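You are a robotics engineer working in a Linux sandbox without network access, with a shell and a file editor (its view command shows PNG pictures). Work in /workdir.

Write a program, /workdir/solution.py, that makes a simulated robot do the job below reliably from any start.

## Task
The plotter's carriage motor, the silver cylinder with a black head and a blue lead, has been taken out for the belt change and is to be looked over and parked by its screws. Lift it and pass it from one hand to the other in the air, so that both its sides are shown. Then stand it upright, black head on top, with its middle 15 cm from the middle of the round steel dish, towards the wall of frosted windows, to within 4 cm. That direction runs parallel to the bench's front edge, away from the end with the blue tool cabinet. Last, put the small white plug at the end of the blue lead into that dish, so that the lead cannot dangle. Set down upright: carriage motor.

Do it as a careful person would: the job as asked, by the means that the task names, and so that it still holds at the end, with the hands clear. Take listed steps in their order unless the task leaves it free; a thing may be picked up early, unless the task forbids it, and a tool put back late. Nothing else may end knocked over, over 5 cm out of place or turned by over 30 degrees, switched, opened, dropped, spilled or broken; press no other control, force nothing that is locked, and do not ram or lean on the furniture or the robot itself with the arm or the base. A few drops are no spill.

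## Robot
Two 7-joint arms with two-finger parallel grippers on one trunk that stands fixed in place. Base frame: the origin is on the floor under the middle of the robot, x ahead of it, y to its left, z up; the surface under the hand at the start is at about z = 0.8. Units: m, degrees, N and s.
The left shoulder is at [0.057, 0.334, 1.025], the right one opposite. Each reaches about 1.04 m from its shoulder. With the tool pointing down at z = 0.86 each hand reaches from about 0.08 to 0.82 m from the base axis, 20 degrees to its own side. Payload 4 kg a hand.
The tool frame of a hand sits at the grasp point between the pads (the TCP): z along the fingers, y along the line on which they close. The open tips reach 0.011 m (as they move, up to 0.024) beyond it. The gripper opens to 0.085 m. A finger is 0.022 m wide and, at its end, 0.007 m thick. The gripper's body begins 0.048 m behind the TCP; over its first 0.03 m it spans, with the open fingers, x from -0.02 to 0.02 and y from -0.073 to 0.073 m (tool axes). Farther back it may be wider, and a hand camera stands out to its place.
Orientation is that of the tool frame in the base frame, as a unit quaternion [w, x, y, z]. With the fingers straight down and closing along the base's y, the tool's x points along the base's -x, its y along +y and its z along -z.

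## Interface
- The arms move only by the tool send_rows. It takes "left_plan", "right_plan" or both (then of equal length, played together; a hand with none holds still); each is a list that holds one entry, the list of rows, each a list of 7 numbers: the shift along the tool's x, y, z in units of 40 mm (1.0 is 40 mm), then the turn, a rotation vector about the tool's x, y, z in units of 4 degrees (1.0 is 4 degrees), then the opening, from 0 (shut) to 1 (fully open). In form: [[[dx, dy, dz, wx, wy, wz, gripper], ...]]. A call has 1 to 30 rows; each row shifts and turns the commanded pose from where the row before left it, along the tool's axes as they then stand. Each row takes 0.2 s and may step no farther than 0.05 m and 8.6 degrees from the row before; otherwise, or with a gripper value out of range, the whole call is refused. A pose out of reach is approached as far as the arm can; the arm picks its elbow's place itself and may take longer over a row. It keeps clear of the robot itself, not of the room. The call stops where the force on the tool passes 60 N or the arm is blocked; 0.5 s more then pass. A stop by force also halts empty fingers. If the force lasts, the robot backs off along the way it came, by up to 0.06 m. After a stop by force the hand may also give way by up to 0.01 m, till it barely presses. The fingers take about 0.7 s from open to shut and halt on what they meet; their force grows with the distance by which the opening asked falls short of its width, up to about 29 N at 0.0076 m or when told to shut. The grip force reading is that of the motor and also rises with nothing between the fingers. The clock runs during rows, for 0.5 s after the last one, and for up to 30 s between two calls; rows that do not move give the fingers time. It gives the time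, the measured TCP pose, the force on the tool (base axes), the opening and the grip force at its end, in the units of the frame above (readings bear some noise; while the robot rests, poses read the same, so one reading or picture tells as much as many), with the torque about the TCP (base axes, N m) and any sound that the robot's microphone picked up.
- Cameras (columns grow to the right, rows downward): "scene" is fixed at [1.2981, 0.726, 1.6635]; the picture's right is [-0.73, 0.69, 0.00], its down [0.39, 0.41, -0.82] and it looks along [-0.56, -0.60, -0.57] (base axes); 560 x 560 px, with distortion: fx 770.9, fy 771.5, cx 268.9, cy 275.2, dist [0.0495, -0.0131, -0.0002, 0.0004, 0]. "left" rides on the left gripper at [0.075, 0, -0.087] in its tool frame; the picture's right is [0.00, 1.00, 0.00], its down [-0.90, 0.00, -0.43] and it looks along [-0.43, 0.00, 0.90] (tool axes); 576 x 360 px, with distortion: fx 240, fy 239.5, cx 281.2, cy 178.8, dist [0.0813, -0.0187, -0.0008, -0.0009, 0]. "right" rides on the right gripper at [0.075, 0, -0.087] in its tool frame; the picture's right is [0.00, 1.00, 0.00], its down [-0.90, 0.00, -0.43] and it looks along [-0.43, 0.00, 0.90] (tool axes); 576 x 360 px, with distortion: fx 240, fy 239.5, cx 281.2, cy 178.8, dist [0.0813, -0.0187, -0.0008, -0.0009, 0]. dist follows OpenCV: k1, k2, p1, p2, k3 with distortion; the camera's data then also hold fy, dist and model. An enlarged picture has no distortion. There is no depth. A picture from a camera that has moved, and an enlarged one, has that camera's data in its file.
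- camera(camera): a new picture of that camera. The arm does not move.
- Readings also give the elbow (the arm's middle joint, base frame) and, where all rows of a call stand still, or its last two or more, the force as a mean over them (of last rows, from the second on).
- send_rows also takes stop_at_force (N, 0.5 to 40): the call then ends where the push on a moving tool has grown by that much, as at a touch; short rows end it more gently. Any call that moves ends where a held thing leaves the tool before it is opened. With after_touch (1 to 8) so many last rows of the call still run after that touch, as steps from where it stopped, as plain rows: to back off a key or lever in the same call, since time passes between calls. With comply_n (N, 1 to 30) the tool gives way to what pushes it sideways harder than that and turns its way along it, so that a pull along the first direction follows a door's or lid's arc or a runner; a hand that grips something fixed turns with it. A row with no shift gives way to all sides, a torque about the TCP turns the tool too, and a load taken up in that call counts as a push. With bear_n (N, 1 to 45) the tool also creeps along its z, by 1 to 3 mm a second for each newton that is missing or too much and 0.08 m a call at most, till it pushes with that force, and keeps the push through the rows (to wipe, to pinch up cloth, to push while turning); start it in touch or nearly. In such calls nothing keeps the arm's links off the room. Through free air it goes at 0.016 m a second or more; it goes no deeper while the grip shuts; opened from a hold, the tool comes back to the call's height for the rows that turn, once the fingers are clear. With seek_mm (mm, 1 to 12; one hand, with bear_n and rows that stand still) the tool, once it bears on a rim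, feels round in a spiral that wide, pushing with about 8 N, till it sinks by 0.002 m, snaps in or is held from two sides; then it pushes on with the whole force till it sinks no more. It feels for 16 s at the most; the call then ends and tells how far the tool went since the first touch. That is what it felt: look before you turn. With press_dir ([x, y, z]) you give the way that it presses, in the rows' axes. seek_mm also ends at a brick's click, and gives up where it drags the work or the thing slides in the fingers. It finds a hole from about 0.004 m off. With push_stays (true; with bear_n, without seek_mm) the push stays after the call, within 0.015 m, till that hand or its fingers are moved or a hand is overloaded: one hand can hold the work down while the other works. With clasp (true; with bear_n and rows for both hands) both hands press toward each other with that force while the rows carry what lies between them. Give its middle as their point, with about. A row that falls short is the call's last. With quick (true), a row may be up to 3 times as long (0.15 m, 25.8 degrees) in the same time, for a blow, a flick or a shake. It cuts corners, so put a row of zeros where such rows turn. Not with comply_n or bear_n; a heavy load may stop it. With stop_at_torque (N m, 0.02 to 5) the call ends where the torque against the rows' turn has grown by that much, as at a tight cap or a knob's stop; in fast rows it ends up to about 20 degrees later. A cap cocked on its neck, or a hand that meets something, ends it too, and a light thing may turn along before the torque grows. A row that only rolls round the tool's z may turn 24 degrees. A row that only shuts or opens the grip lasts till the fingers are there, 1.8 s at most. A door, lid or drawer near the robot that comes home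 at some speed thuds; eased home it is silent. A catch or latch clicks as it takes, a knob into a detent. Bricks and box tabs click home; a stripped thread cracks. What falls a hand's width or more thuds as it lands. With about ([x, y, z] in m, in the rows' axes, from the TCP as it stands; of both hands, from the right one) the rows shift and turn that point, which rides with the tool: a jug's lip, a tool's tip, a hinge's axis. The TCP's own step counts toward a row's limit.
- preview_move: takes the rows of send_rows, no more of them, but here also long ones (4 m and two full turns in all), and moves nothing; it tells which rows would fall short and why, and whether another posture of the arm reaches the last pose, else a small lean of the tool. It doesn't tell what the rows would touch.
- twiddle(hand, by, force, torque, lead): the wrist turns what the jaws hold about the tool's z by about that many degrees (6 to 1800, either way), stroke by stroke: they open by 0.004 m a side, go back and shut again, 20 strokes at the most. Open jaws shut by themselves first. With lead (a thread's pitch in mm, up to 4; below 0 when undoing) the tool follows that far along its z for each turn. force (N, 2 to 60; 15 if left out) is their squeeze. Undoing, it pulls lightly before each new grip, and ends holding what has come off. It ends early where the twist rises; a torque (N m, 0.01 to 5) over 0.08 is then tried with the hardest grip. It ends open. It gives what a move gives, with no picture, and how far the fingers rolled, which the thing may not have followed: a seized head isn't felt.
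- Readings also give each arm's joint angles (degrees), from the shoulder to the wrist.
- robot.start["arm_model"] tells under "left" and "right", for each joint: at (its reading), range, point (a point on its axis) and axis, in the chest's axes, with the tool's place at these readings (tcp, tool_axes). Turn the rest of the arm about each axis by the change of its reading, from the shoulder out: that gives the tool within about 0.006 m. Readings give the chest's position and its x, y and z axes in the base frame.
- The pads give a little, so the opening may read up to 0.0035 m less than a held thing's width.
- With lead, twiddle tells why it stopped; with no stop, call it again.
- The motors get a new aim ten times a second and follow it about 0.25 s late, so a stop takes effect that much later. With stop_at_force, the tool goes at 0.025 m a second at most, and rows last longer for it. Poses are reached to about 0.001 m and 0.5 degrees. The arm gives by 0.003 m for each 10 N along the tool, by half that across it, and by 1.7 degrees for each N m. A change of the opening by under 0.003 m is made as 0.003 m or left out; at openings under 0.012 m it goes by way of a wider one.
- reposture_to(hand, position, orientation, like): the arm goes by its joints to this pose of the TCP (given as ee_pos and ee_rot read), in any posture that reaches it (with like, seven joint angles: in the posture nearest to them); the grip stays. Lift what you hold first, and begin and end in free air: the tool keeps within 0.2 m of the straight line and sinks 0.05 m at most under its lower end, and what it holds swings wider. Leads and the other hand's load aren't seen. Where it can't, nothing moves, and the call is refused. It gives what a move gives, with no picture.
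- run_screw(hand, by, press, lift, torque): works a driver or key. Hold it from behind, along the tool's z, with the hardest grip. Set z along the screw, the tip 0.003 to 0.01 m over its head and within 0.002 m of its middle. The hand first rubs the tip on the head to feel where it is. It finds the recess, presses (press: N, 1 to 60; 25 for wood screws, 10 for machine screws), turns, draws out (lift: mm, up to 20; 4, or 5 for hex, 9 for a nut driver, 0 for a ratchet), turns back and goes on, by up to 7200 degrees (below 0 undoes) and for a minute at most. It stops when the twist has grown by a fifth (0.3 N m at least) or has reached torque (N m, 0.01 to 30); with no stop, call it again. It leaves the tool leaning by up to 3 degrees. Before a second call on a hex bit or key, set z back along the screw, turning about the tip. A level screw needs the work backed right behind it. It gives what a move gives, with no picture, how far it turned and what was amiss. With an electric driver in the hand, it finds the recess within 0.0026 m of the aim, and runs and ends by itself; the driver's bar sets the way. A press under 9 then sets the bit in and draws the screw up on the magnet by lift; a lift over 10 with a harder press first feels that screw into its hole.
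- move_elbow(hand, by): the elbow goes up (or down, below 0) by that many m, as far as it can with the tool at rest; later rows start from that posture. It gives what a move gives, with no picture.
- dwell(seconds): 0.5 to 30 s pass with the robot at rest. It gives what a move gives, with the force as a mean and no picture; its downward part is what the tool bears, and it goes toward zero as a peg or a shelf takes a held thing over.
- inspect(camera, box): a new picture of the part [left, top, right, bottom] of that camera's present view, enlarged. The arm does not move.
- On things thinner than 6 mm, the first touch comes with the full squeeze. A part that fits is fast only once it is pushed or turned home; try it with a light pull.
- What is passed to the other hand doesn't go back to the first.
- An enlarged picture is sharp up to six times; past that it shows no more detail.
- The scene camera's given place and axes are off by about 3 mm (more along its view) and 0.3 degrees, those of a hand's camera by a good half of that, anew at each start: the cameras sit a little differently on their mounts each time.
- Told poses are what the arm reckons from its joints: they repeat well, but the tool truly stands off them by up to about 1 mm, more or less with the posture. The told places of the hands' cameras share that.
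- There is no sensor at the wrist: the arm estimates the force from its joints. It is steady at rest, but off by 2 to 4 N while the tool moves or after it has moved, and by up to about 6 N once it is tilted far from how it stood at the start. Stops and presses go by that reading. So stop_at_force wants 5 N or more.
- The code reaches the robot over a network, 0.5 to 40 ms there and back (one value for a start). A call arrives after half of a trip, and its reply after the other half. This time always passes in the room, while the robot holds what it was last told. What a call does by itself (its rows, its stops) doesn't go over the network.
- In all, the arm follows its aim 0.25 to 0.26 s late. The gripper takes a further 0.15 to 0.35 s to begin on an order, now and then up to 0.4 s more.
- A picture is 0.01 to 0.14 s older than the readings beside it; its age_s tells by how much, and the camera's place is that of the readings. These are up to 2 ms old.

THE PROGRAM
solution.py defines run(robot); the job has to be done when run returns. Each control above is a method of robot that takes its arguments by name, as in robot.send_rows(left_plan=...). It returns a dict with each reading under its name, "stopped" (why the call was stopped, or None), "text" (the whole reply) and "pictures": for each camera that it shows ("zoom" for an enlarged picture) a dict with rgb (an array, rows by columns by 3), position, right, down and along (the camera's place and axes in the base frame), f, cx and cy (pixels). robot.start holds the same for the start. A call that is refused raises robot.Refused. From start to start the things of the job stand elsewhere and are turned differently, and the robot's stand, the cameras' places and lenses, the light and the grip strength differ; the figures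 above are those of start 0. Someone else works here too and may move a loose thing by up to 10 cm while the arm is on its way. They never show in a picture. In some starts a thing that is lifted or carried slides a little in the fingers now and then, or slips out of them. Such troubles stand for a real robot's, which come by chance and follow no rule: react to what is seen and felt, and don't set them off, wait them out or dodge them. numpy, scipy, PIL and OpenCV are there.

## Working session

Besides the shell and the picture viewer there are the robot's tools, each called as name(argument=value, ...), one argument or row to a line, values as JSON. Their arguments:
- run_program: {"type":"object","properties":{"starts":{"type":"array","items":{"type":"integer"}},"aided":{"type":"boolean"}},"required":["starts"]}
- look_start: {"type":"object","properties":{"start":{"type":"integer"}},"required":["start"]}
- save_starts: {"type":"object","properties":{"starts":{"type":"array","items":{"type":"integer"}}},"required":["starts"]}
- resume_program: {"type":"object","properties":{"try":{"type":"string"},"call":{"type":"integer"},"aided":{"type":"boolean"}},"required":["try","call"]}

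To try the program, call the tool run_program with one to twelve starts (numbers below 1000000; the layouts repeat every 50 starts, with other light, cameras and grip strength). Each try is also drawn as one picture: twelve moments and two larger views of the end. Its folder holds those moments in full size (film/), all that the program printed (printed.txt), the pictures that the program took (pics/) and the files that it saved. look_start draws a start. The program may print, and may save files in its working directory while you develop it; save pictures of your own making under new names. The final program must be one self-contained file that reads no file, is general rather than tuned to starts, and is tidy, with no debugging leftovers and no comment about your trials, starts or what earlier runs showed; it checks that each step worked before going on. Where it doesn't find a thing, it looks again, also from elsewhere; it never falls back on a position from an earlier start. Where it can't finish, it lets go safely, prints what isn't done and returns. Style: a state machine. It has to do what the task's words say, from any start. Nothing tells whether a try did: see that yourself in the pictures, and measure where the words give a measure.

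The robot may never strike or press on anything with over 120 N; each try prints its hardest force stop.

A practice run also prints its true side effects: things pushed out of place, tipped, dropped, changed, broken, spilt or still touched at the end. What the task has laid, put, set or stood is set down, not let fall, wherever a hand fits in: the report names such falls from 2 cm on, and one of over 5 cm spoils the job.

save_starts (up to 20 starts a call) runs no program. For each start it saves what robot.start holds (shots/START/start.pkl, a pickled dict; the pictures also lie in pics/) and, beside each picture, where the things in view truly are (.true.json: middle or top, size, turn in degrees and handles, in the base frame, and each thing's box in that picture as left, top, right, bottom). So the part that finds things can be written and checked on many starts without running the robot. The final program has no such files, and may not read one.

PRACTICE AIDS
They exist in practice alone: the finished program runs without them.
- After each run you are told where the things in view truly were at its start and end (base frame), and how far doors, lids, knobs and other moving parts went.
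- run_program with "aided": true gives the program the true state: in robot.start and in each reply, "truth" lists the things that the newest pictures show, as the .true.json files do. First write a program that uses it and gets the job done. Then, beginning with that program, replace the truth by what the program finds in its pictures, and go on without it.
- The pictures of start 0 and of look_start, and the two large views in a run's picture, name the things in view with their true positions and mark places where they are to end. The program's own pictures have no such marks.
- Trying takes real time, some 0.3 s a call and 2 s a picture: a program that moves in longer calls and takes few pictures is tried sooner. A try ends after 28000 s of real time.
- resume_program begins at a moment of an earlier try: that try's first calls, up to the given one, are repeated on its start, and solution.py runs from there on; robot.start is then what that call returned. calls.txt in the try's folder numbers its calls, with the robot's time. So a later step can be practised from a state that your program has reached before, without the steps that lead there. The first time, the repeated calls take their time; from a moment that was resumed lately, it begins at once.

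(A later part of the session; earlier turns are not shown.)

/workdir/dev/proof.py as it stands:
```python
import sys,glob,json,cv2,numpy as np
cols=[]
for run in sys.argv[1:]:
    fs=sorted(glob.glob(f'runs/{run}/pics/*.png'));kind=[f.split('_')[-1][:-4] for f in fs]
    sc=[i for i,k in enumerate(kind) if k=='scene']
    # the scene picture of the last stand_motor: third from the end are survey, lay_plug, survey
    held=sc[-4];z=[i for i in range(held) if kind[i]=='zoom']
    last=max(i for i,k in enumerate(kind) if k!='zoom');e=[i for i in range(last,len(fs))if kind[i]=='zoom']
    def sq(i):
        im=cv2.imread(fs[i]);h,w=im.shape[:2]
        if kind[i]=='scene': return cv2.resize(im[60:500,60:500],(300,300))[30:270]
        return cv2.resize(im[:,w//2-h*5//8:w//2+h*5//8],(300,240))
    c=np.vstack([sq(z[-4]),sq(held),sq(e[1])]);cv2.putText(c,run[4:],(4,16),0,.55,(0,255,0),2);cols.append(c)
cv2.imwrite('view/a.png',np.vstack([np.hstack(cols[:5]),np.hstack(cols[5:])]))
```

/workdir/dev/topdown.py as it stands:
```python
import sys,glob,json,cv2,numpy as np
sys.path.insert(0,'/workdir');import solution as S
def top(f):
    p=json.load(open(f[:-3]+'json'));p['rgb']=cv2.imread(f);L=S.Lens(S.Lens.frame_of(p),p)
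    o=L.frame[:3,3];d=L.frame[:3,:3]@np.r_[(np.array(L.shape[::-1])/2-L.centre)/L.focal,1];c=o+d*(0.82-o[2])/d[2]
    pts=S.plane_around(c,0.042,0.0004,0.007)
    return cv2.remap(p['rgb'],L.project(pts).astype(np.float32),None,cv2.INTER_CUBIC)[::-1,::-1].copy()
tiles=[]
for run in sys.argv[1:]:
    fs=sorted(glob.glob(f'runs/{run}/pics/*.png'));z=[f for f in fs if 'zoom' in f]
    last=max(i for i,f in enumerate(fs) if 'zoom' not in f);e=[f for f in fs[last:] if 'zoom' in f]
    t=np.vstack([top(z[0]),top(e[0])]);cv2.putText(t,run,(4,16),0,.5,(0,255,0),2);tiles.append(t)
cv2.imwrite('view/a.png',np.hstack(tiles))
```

```bash
cd /workdir; cat runs/035_*/printed.txt; python dev/proof.py $(ls runs | grep '^035'); cp view/a.png view/p.png; python - <<'E'
import glob,cv2,numpy as np
rows=[]
for s in (77661,874886):
    ts=[]
    for f in sorted(glob.glob(f'runs/035_start{s}/pics/*scene.png'))[1:]:
        im=cv2.resize(cv2.imread(f)[110:410,90:390],(250,250));cv2.putText(im,f'{s} '+f.split('/')[-1][:3],(4,16),0,.5,(0,255,0),2);ts.append(im)
    while len(ts)<7: ts.append(ts[0]*0)
    rows.append(np.hstack(ts[:7]))
cv2.imwrite('view/b.png',np.vstack(rows))
E
for s in 77661 874886; do ls runs/035_start$s/pics | grep png | tr '\n' ' ' | sed 's/.png//g; s/_zoom//g; s/_left/L/g; s/_right/R/g; s/_scene/S/g'; echo; done
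```

```text
000L 000R 000S 004S 005L 006R 008L 009R 012L 013R 015 016 019 020 027 029 032 034 036 040 041 049 050 051S 052L 053R 056 057 072S 073L 074R 076L 077R 080L 081R 083 084 087 088 095 097 099 102 104 107 108 116 117 120 121 125 126 139 140 141S 142L 143R 146 147 160S 161L 162R 164L 165R 167L 168R 170 171 174 175 177 178 185 188 193S 194L 195R 211S 212L 213R 215L 216R 218L 219R 221 222 224 225 228 229 231 232 234 235 237 238 
000L 000R 000S 004S 005L 006R 008L 009R 012L 013R 015 016 019 020 027 029 032 034 036 040 041 049 050 051S 052L 053R 056 057 072S 073L 074R 076L 077R 079L 080R 083 084 086 087 094 096 098 101 103 106 107 115 116 119 120 124 125 138 139 140S 141L 142R 145 146 159S 160L 161R 163L 164R 166L 167R 169 170 173 174 176 177 184 187 193S 194L 195R 211S 212L 213R 215L 216R 218L 219R 221 222 224 225 228 229 231 232 234 235 237 238 
```

View /workdir/view/p.png

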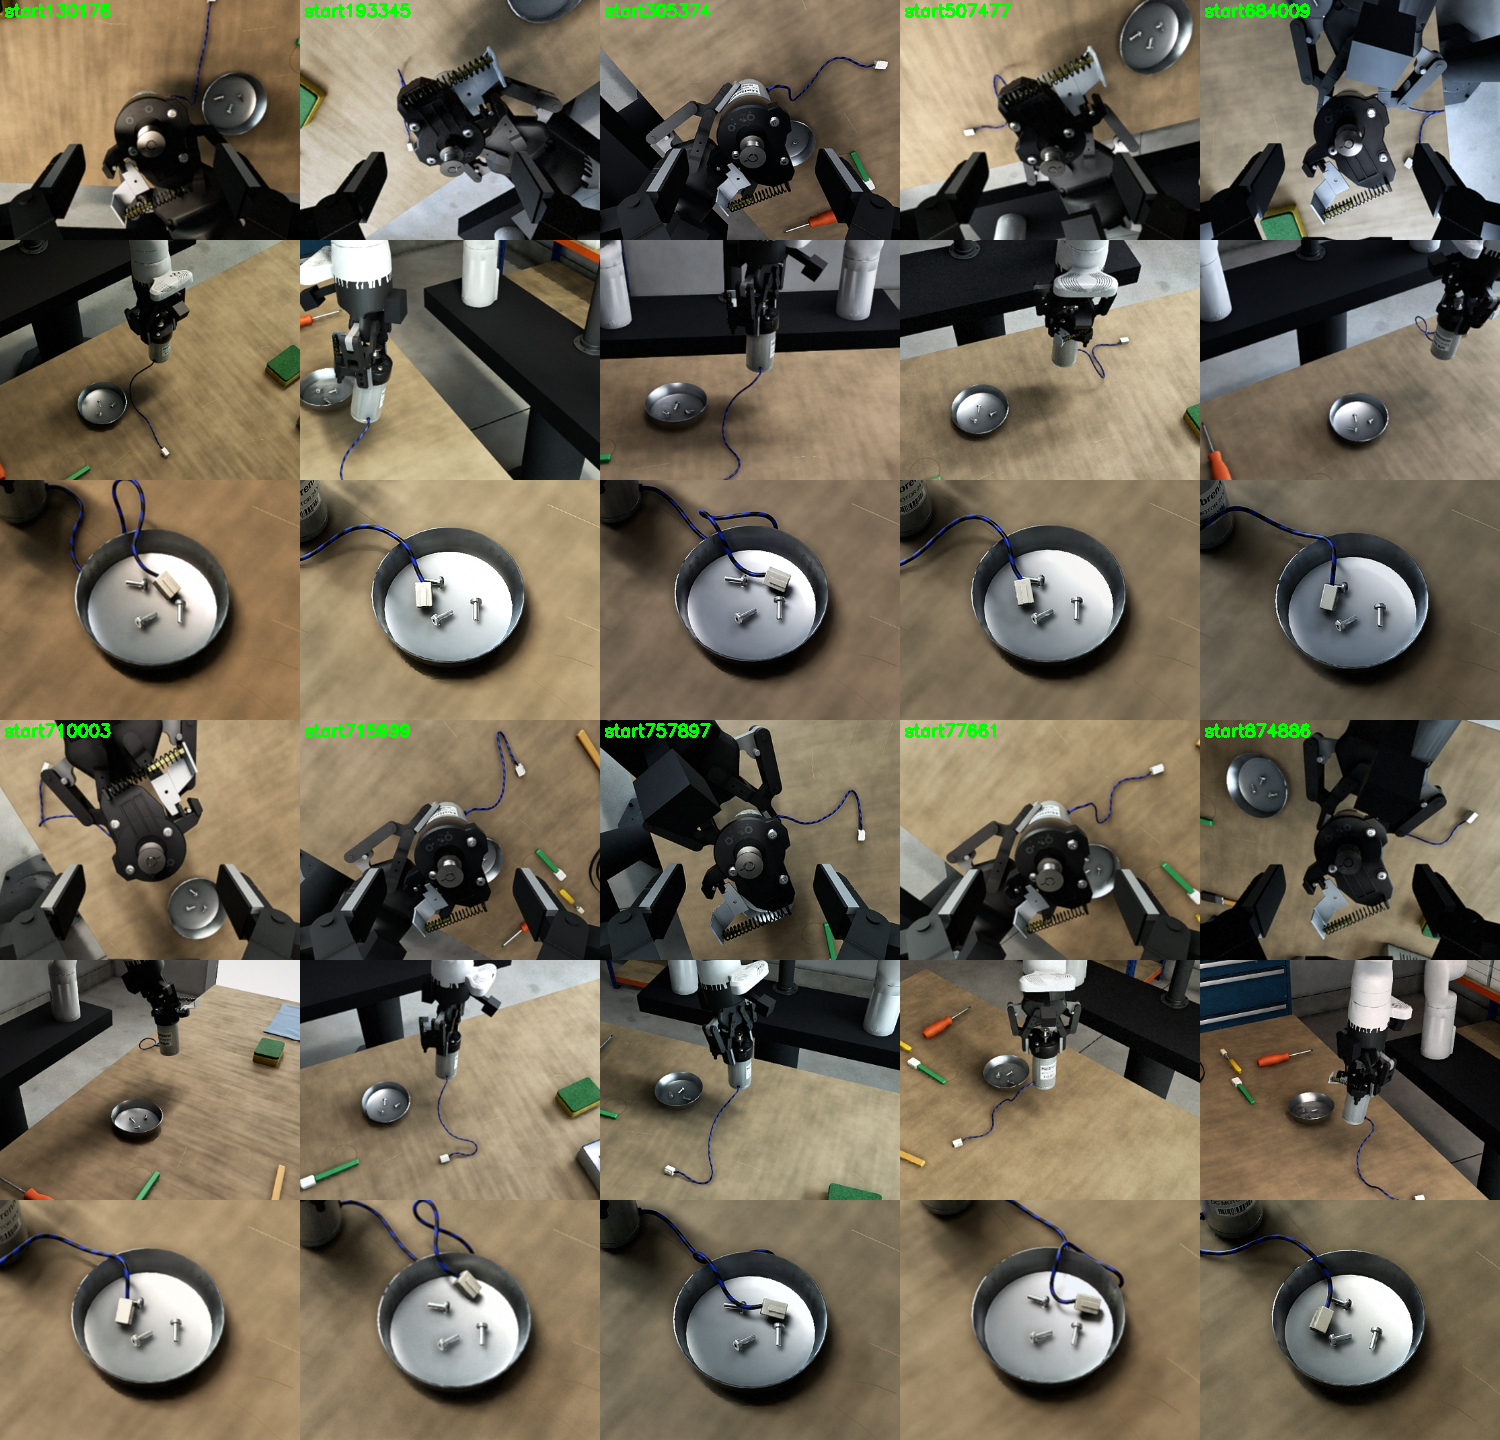

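View /workdir/view/b.png

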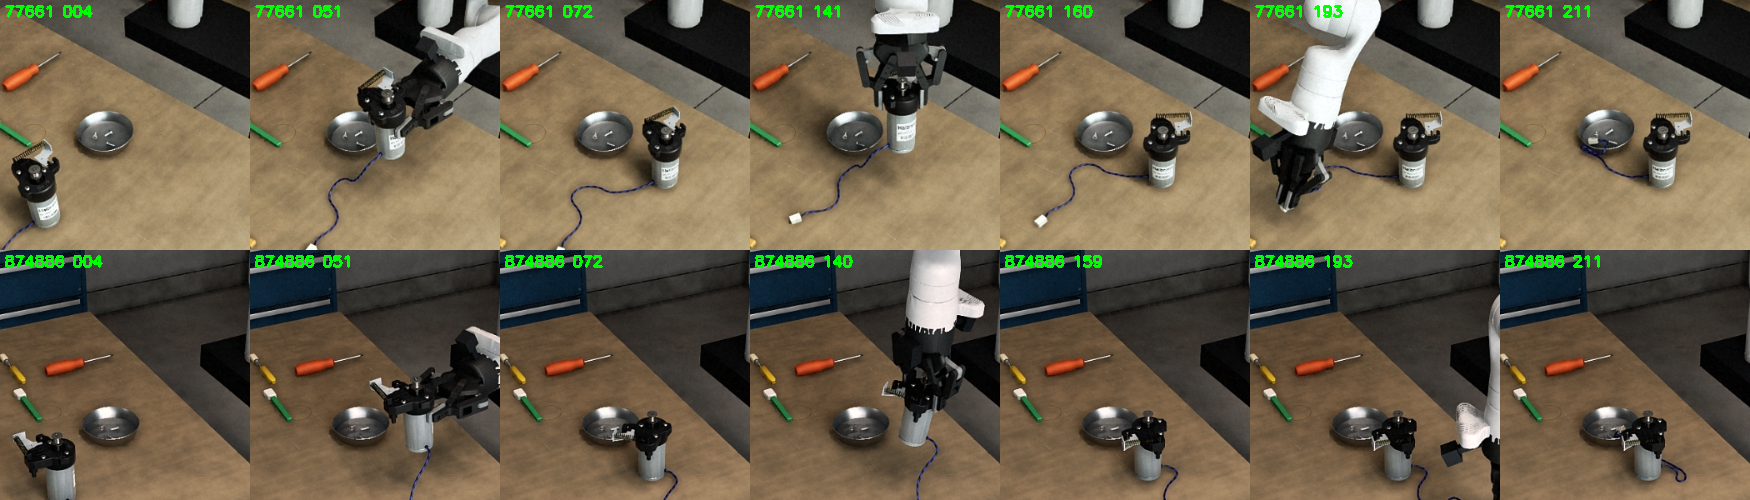

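```bash
cd /workdir; python - <<'E'
import glob,cv2,numpy as np
rows=[]
for s,ns in ((77661,(36,40,41,107,108)),(874886,(36,40,41,106,107))):
    ts=[]
    for n in ns:
        im=cv2.resize(cv2.imread(f'runs/035_start{s}/pics/{n:03d}_zoom.png'),(360,225));cv2.putText(im,f'{s} {n}',(4,16),0,.5,(0,255,0),2);ts.append(im)
    rows.append(np.hstack(ts))
ts=[]
for n in (4,72,160,193,211):
    im=cv2.imread(f'runs/035_start77661/pics/{n:03d}_scene.png')[230:305,155:275];im=cv2.resize(im,(360,225),interpolation=cv2.INTER_CUBIC)
    cv2.line(im,(268,0),(268,225),(0,0,255),1);cv2.putText(im,f'77661 {n}',(4,16),0,.5,(0,255,0),2);ts.append(im)
rows.append(np.hstack(ts));cv2.imwrite('view/b.png',np.vstack(rows))
ends={715999:(.624,.016,.63,-.13),130176:(.576,.016,.58,-.13),305374:(.521,.018,.53,-.13),77661:(.57,.018,.575,-.132),507477:(.539,.076,.53,-.08),874886:(.586,.024,.58,-.13),757897:(.571,.067,.58,-.08),193345:(.585,.077,.58,-.08),710003:(.632,.075,.63,-.08),684009:(.585,-.024,.58,-.18)}
print([round(1000*np.hypot(a-c,b-d-.15)) for a,b,c,d in ends.values()])
E
python dev/topdown.py $(ls runs | grep '^035'); python -c "
import cv2,numpy as np
a=cv2.imread('/workdir/view/a.png');w=a.shape[1]//2;cv2.imwrite('/workdir/view/a.png',np.vstack([a[:,:w],a[:,w:2*w]]))"; cmp solution.py runs/035_start77661/solution.py && echo same
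```

```text
[7, 6, 9, 5, 11, 7, 9, 9, 5, 8]
same
```

View /workdir/view/b.png

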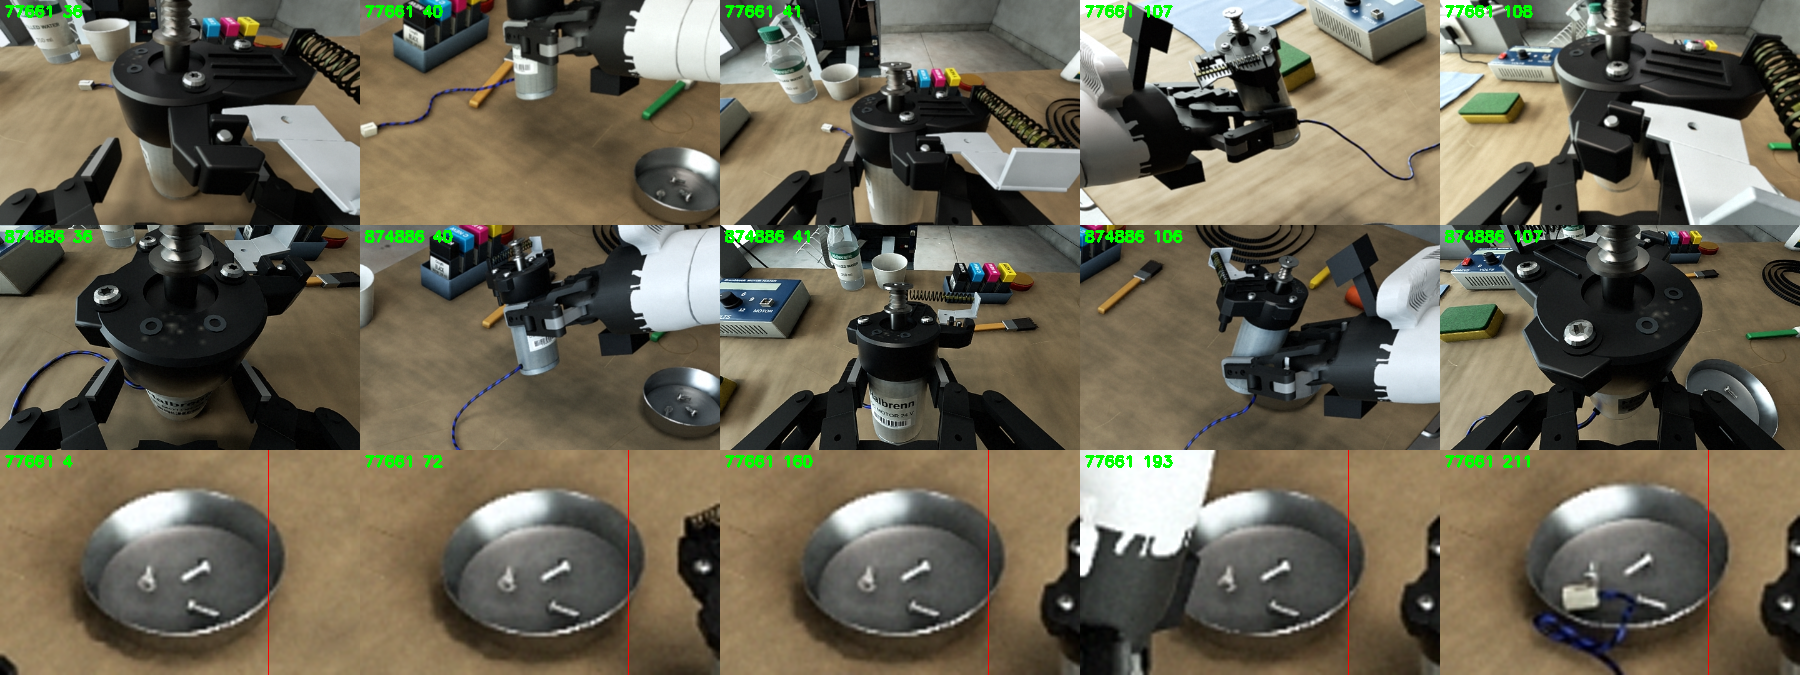

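View /workdir/view/a.png

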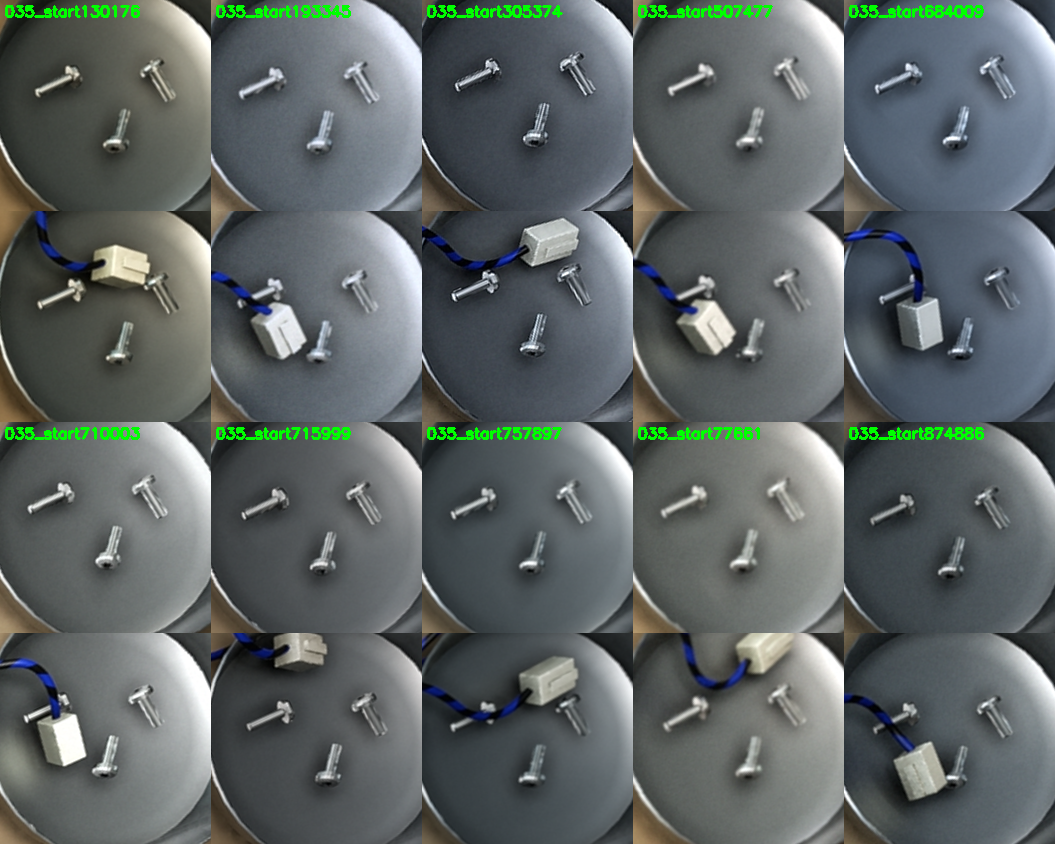

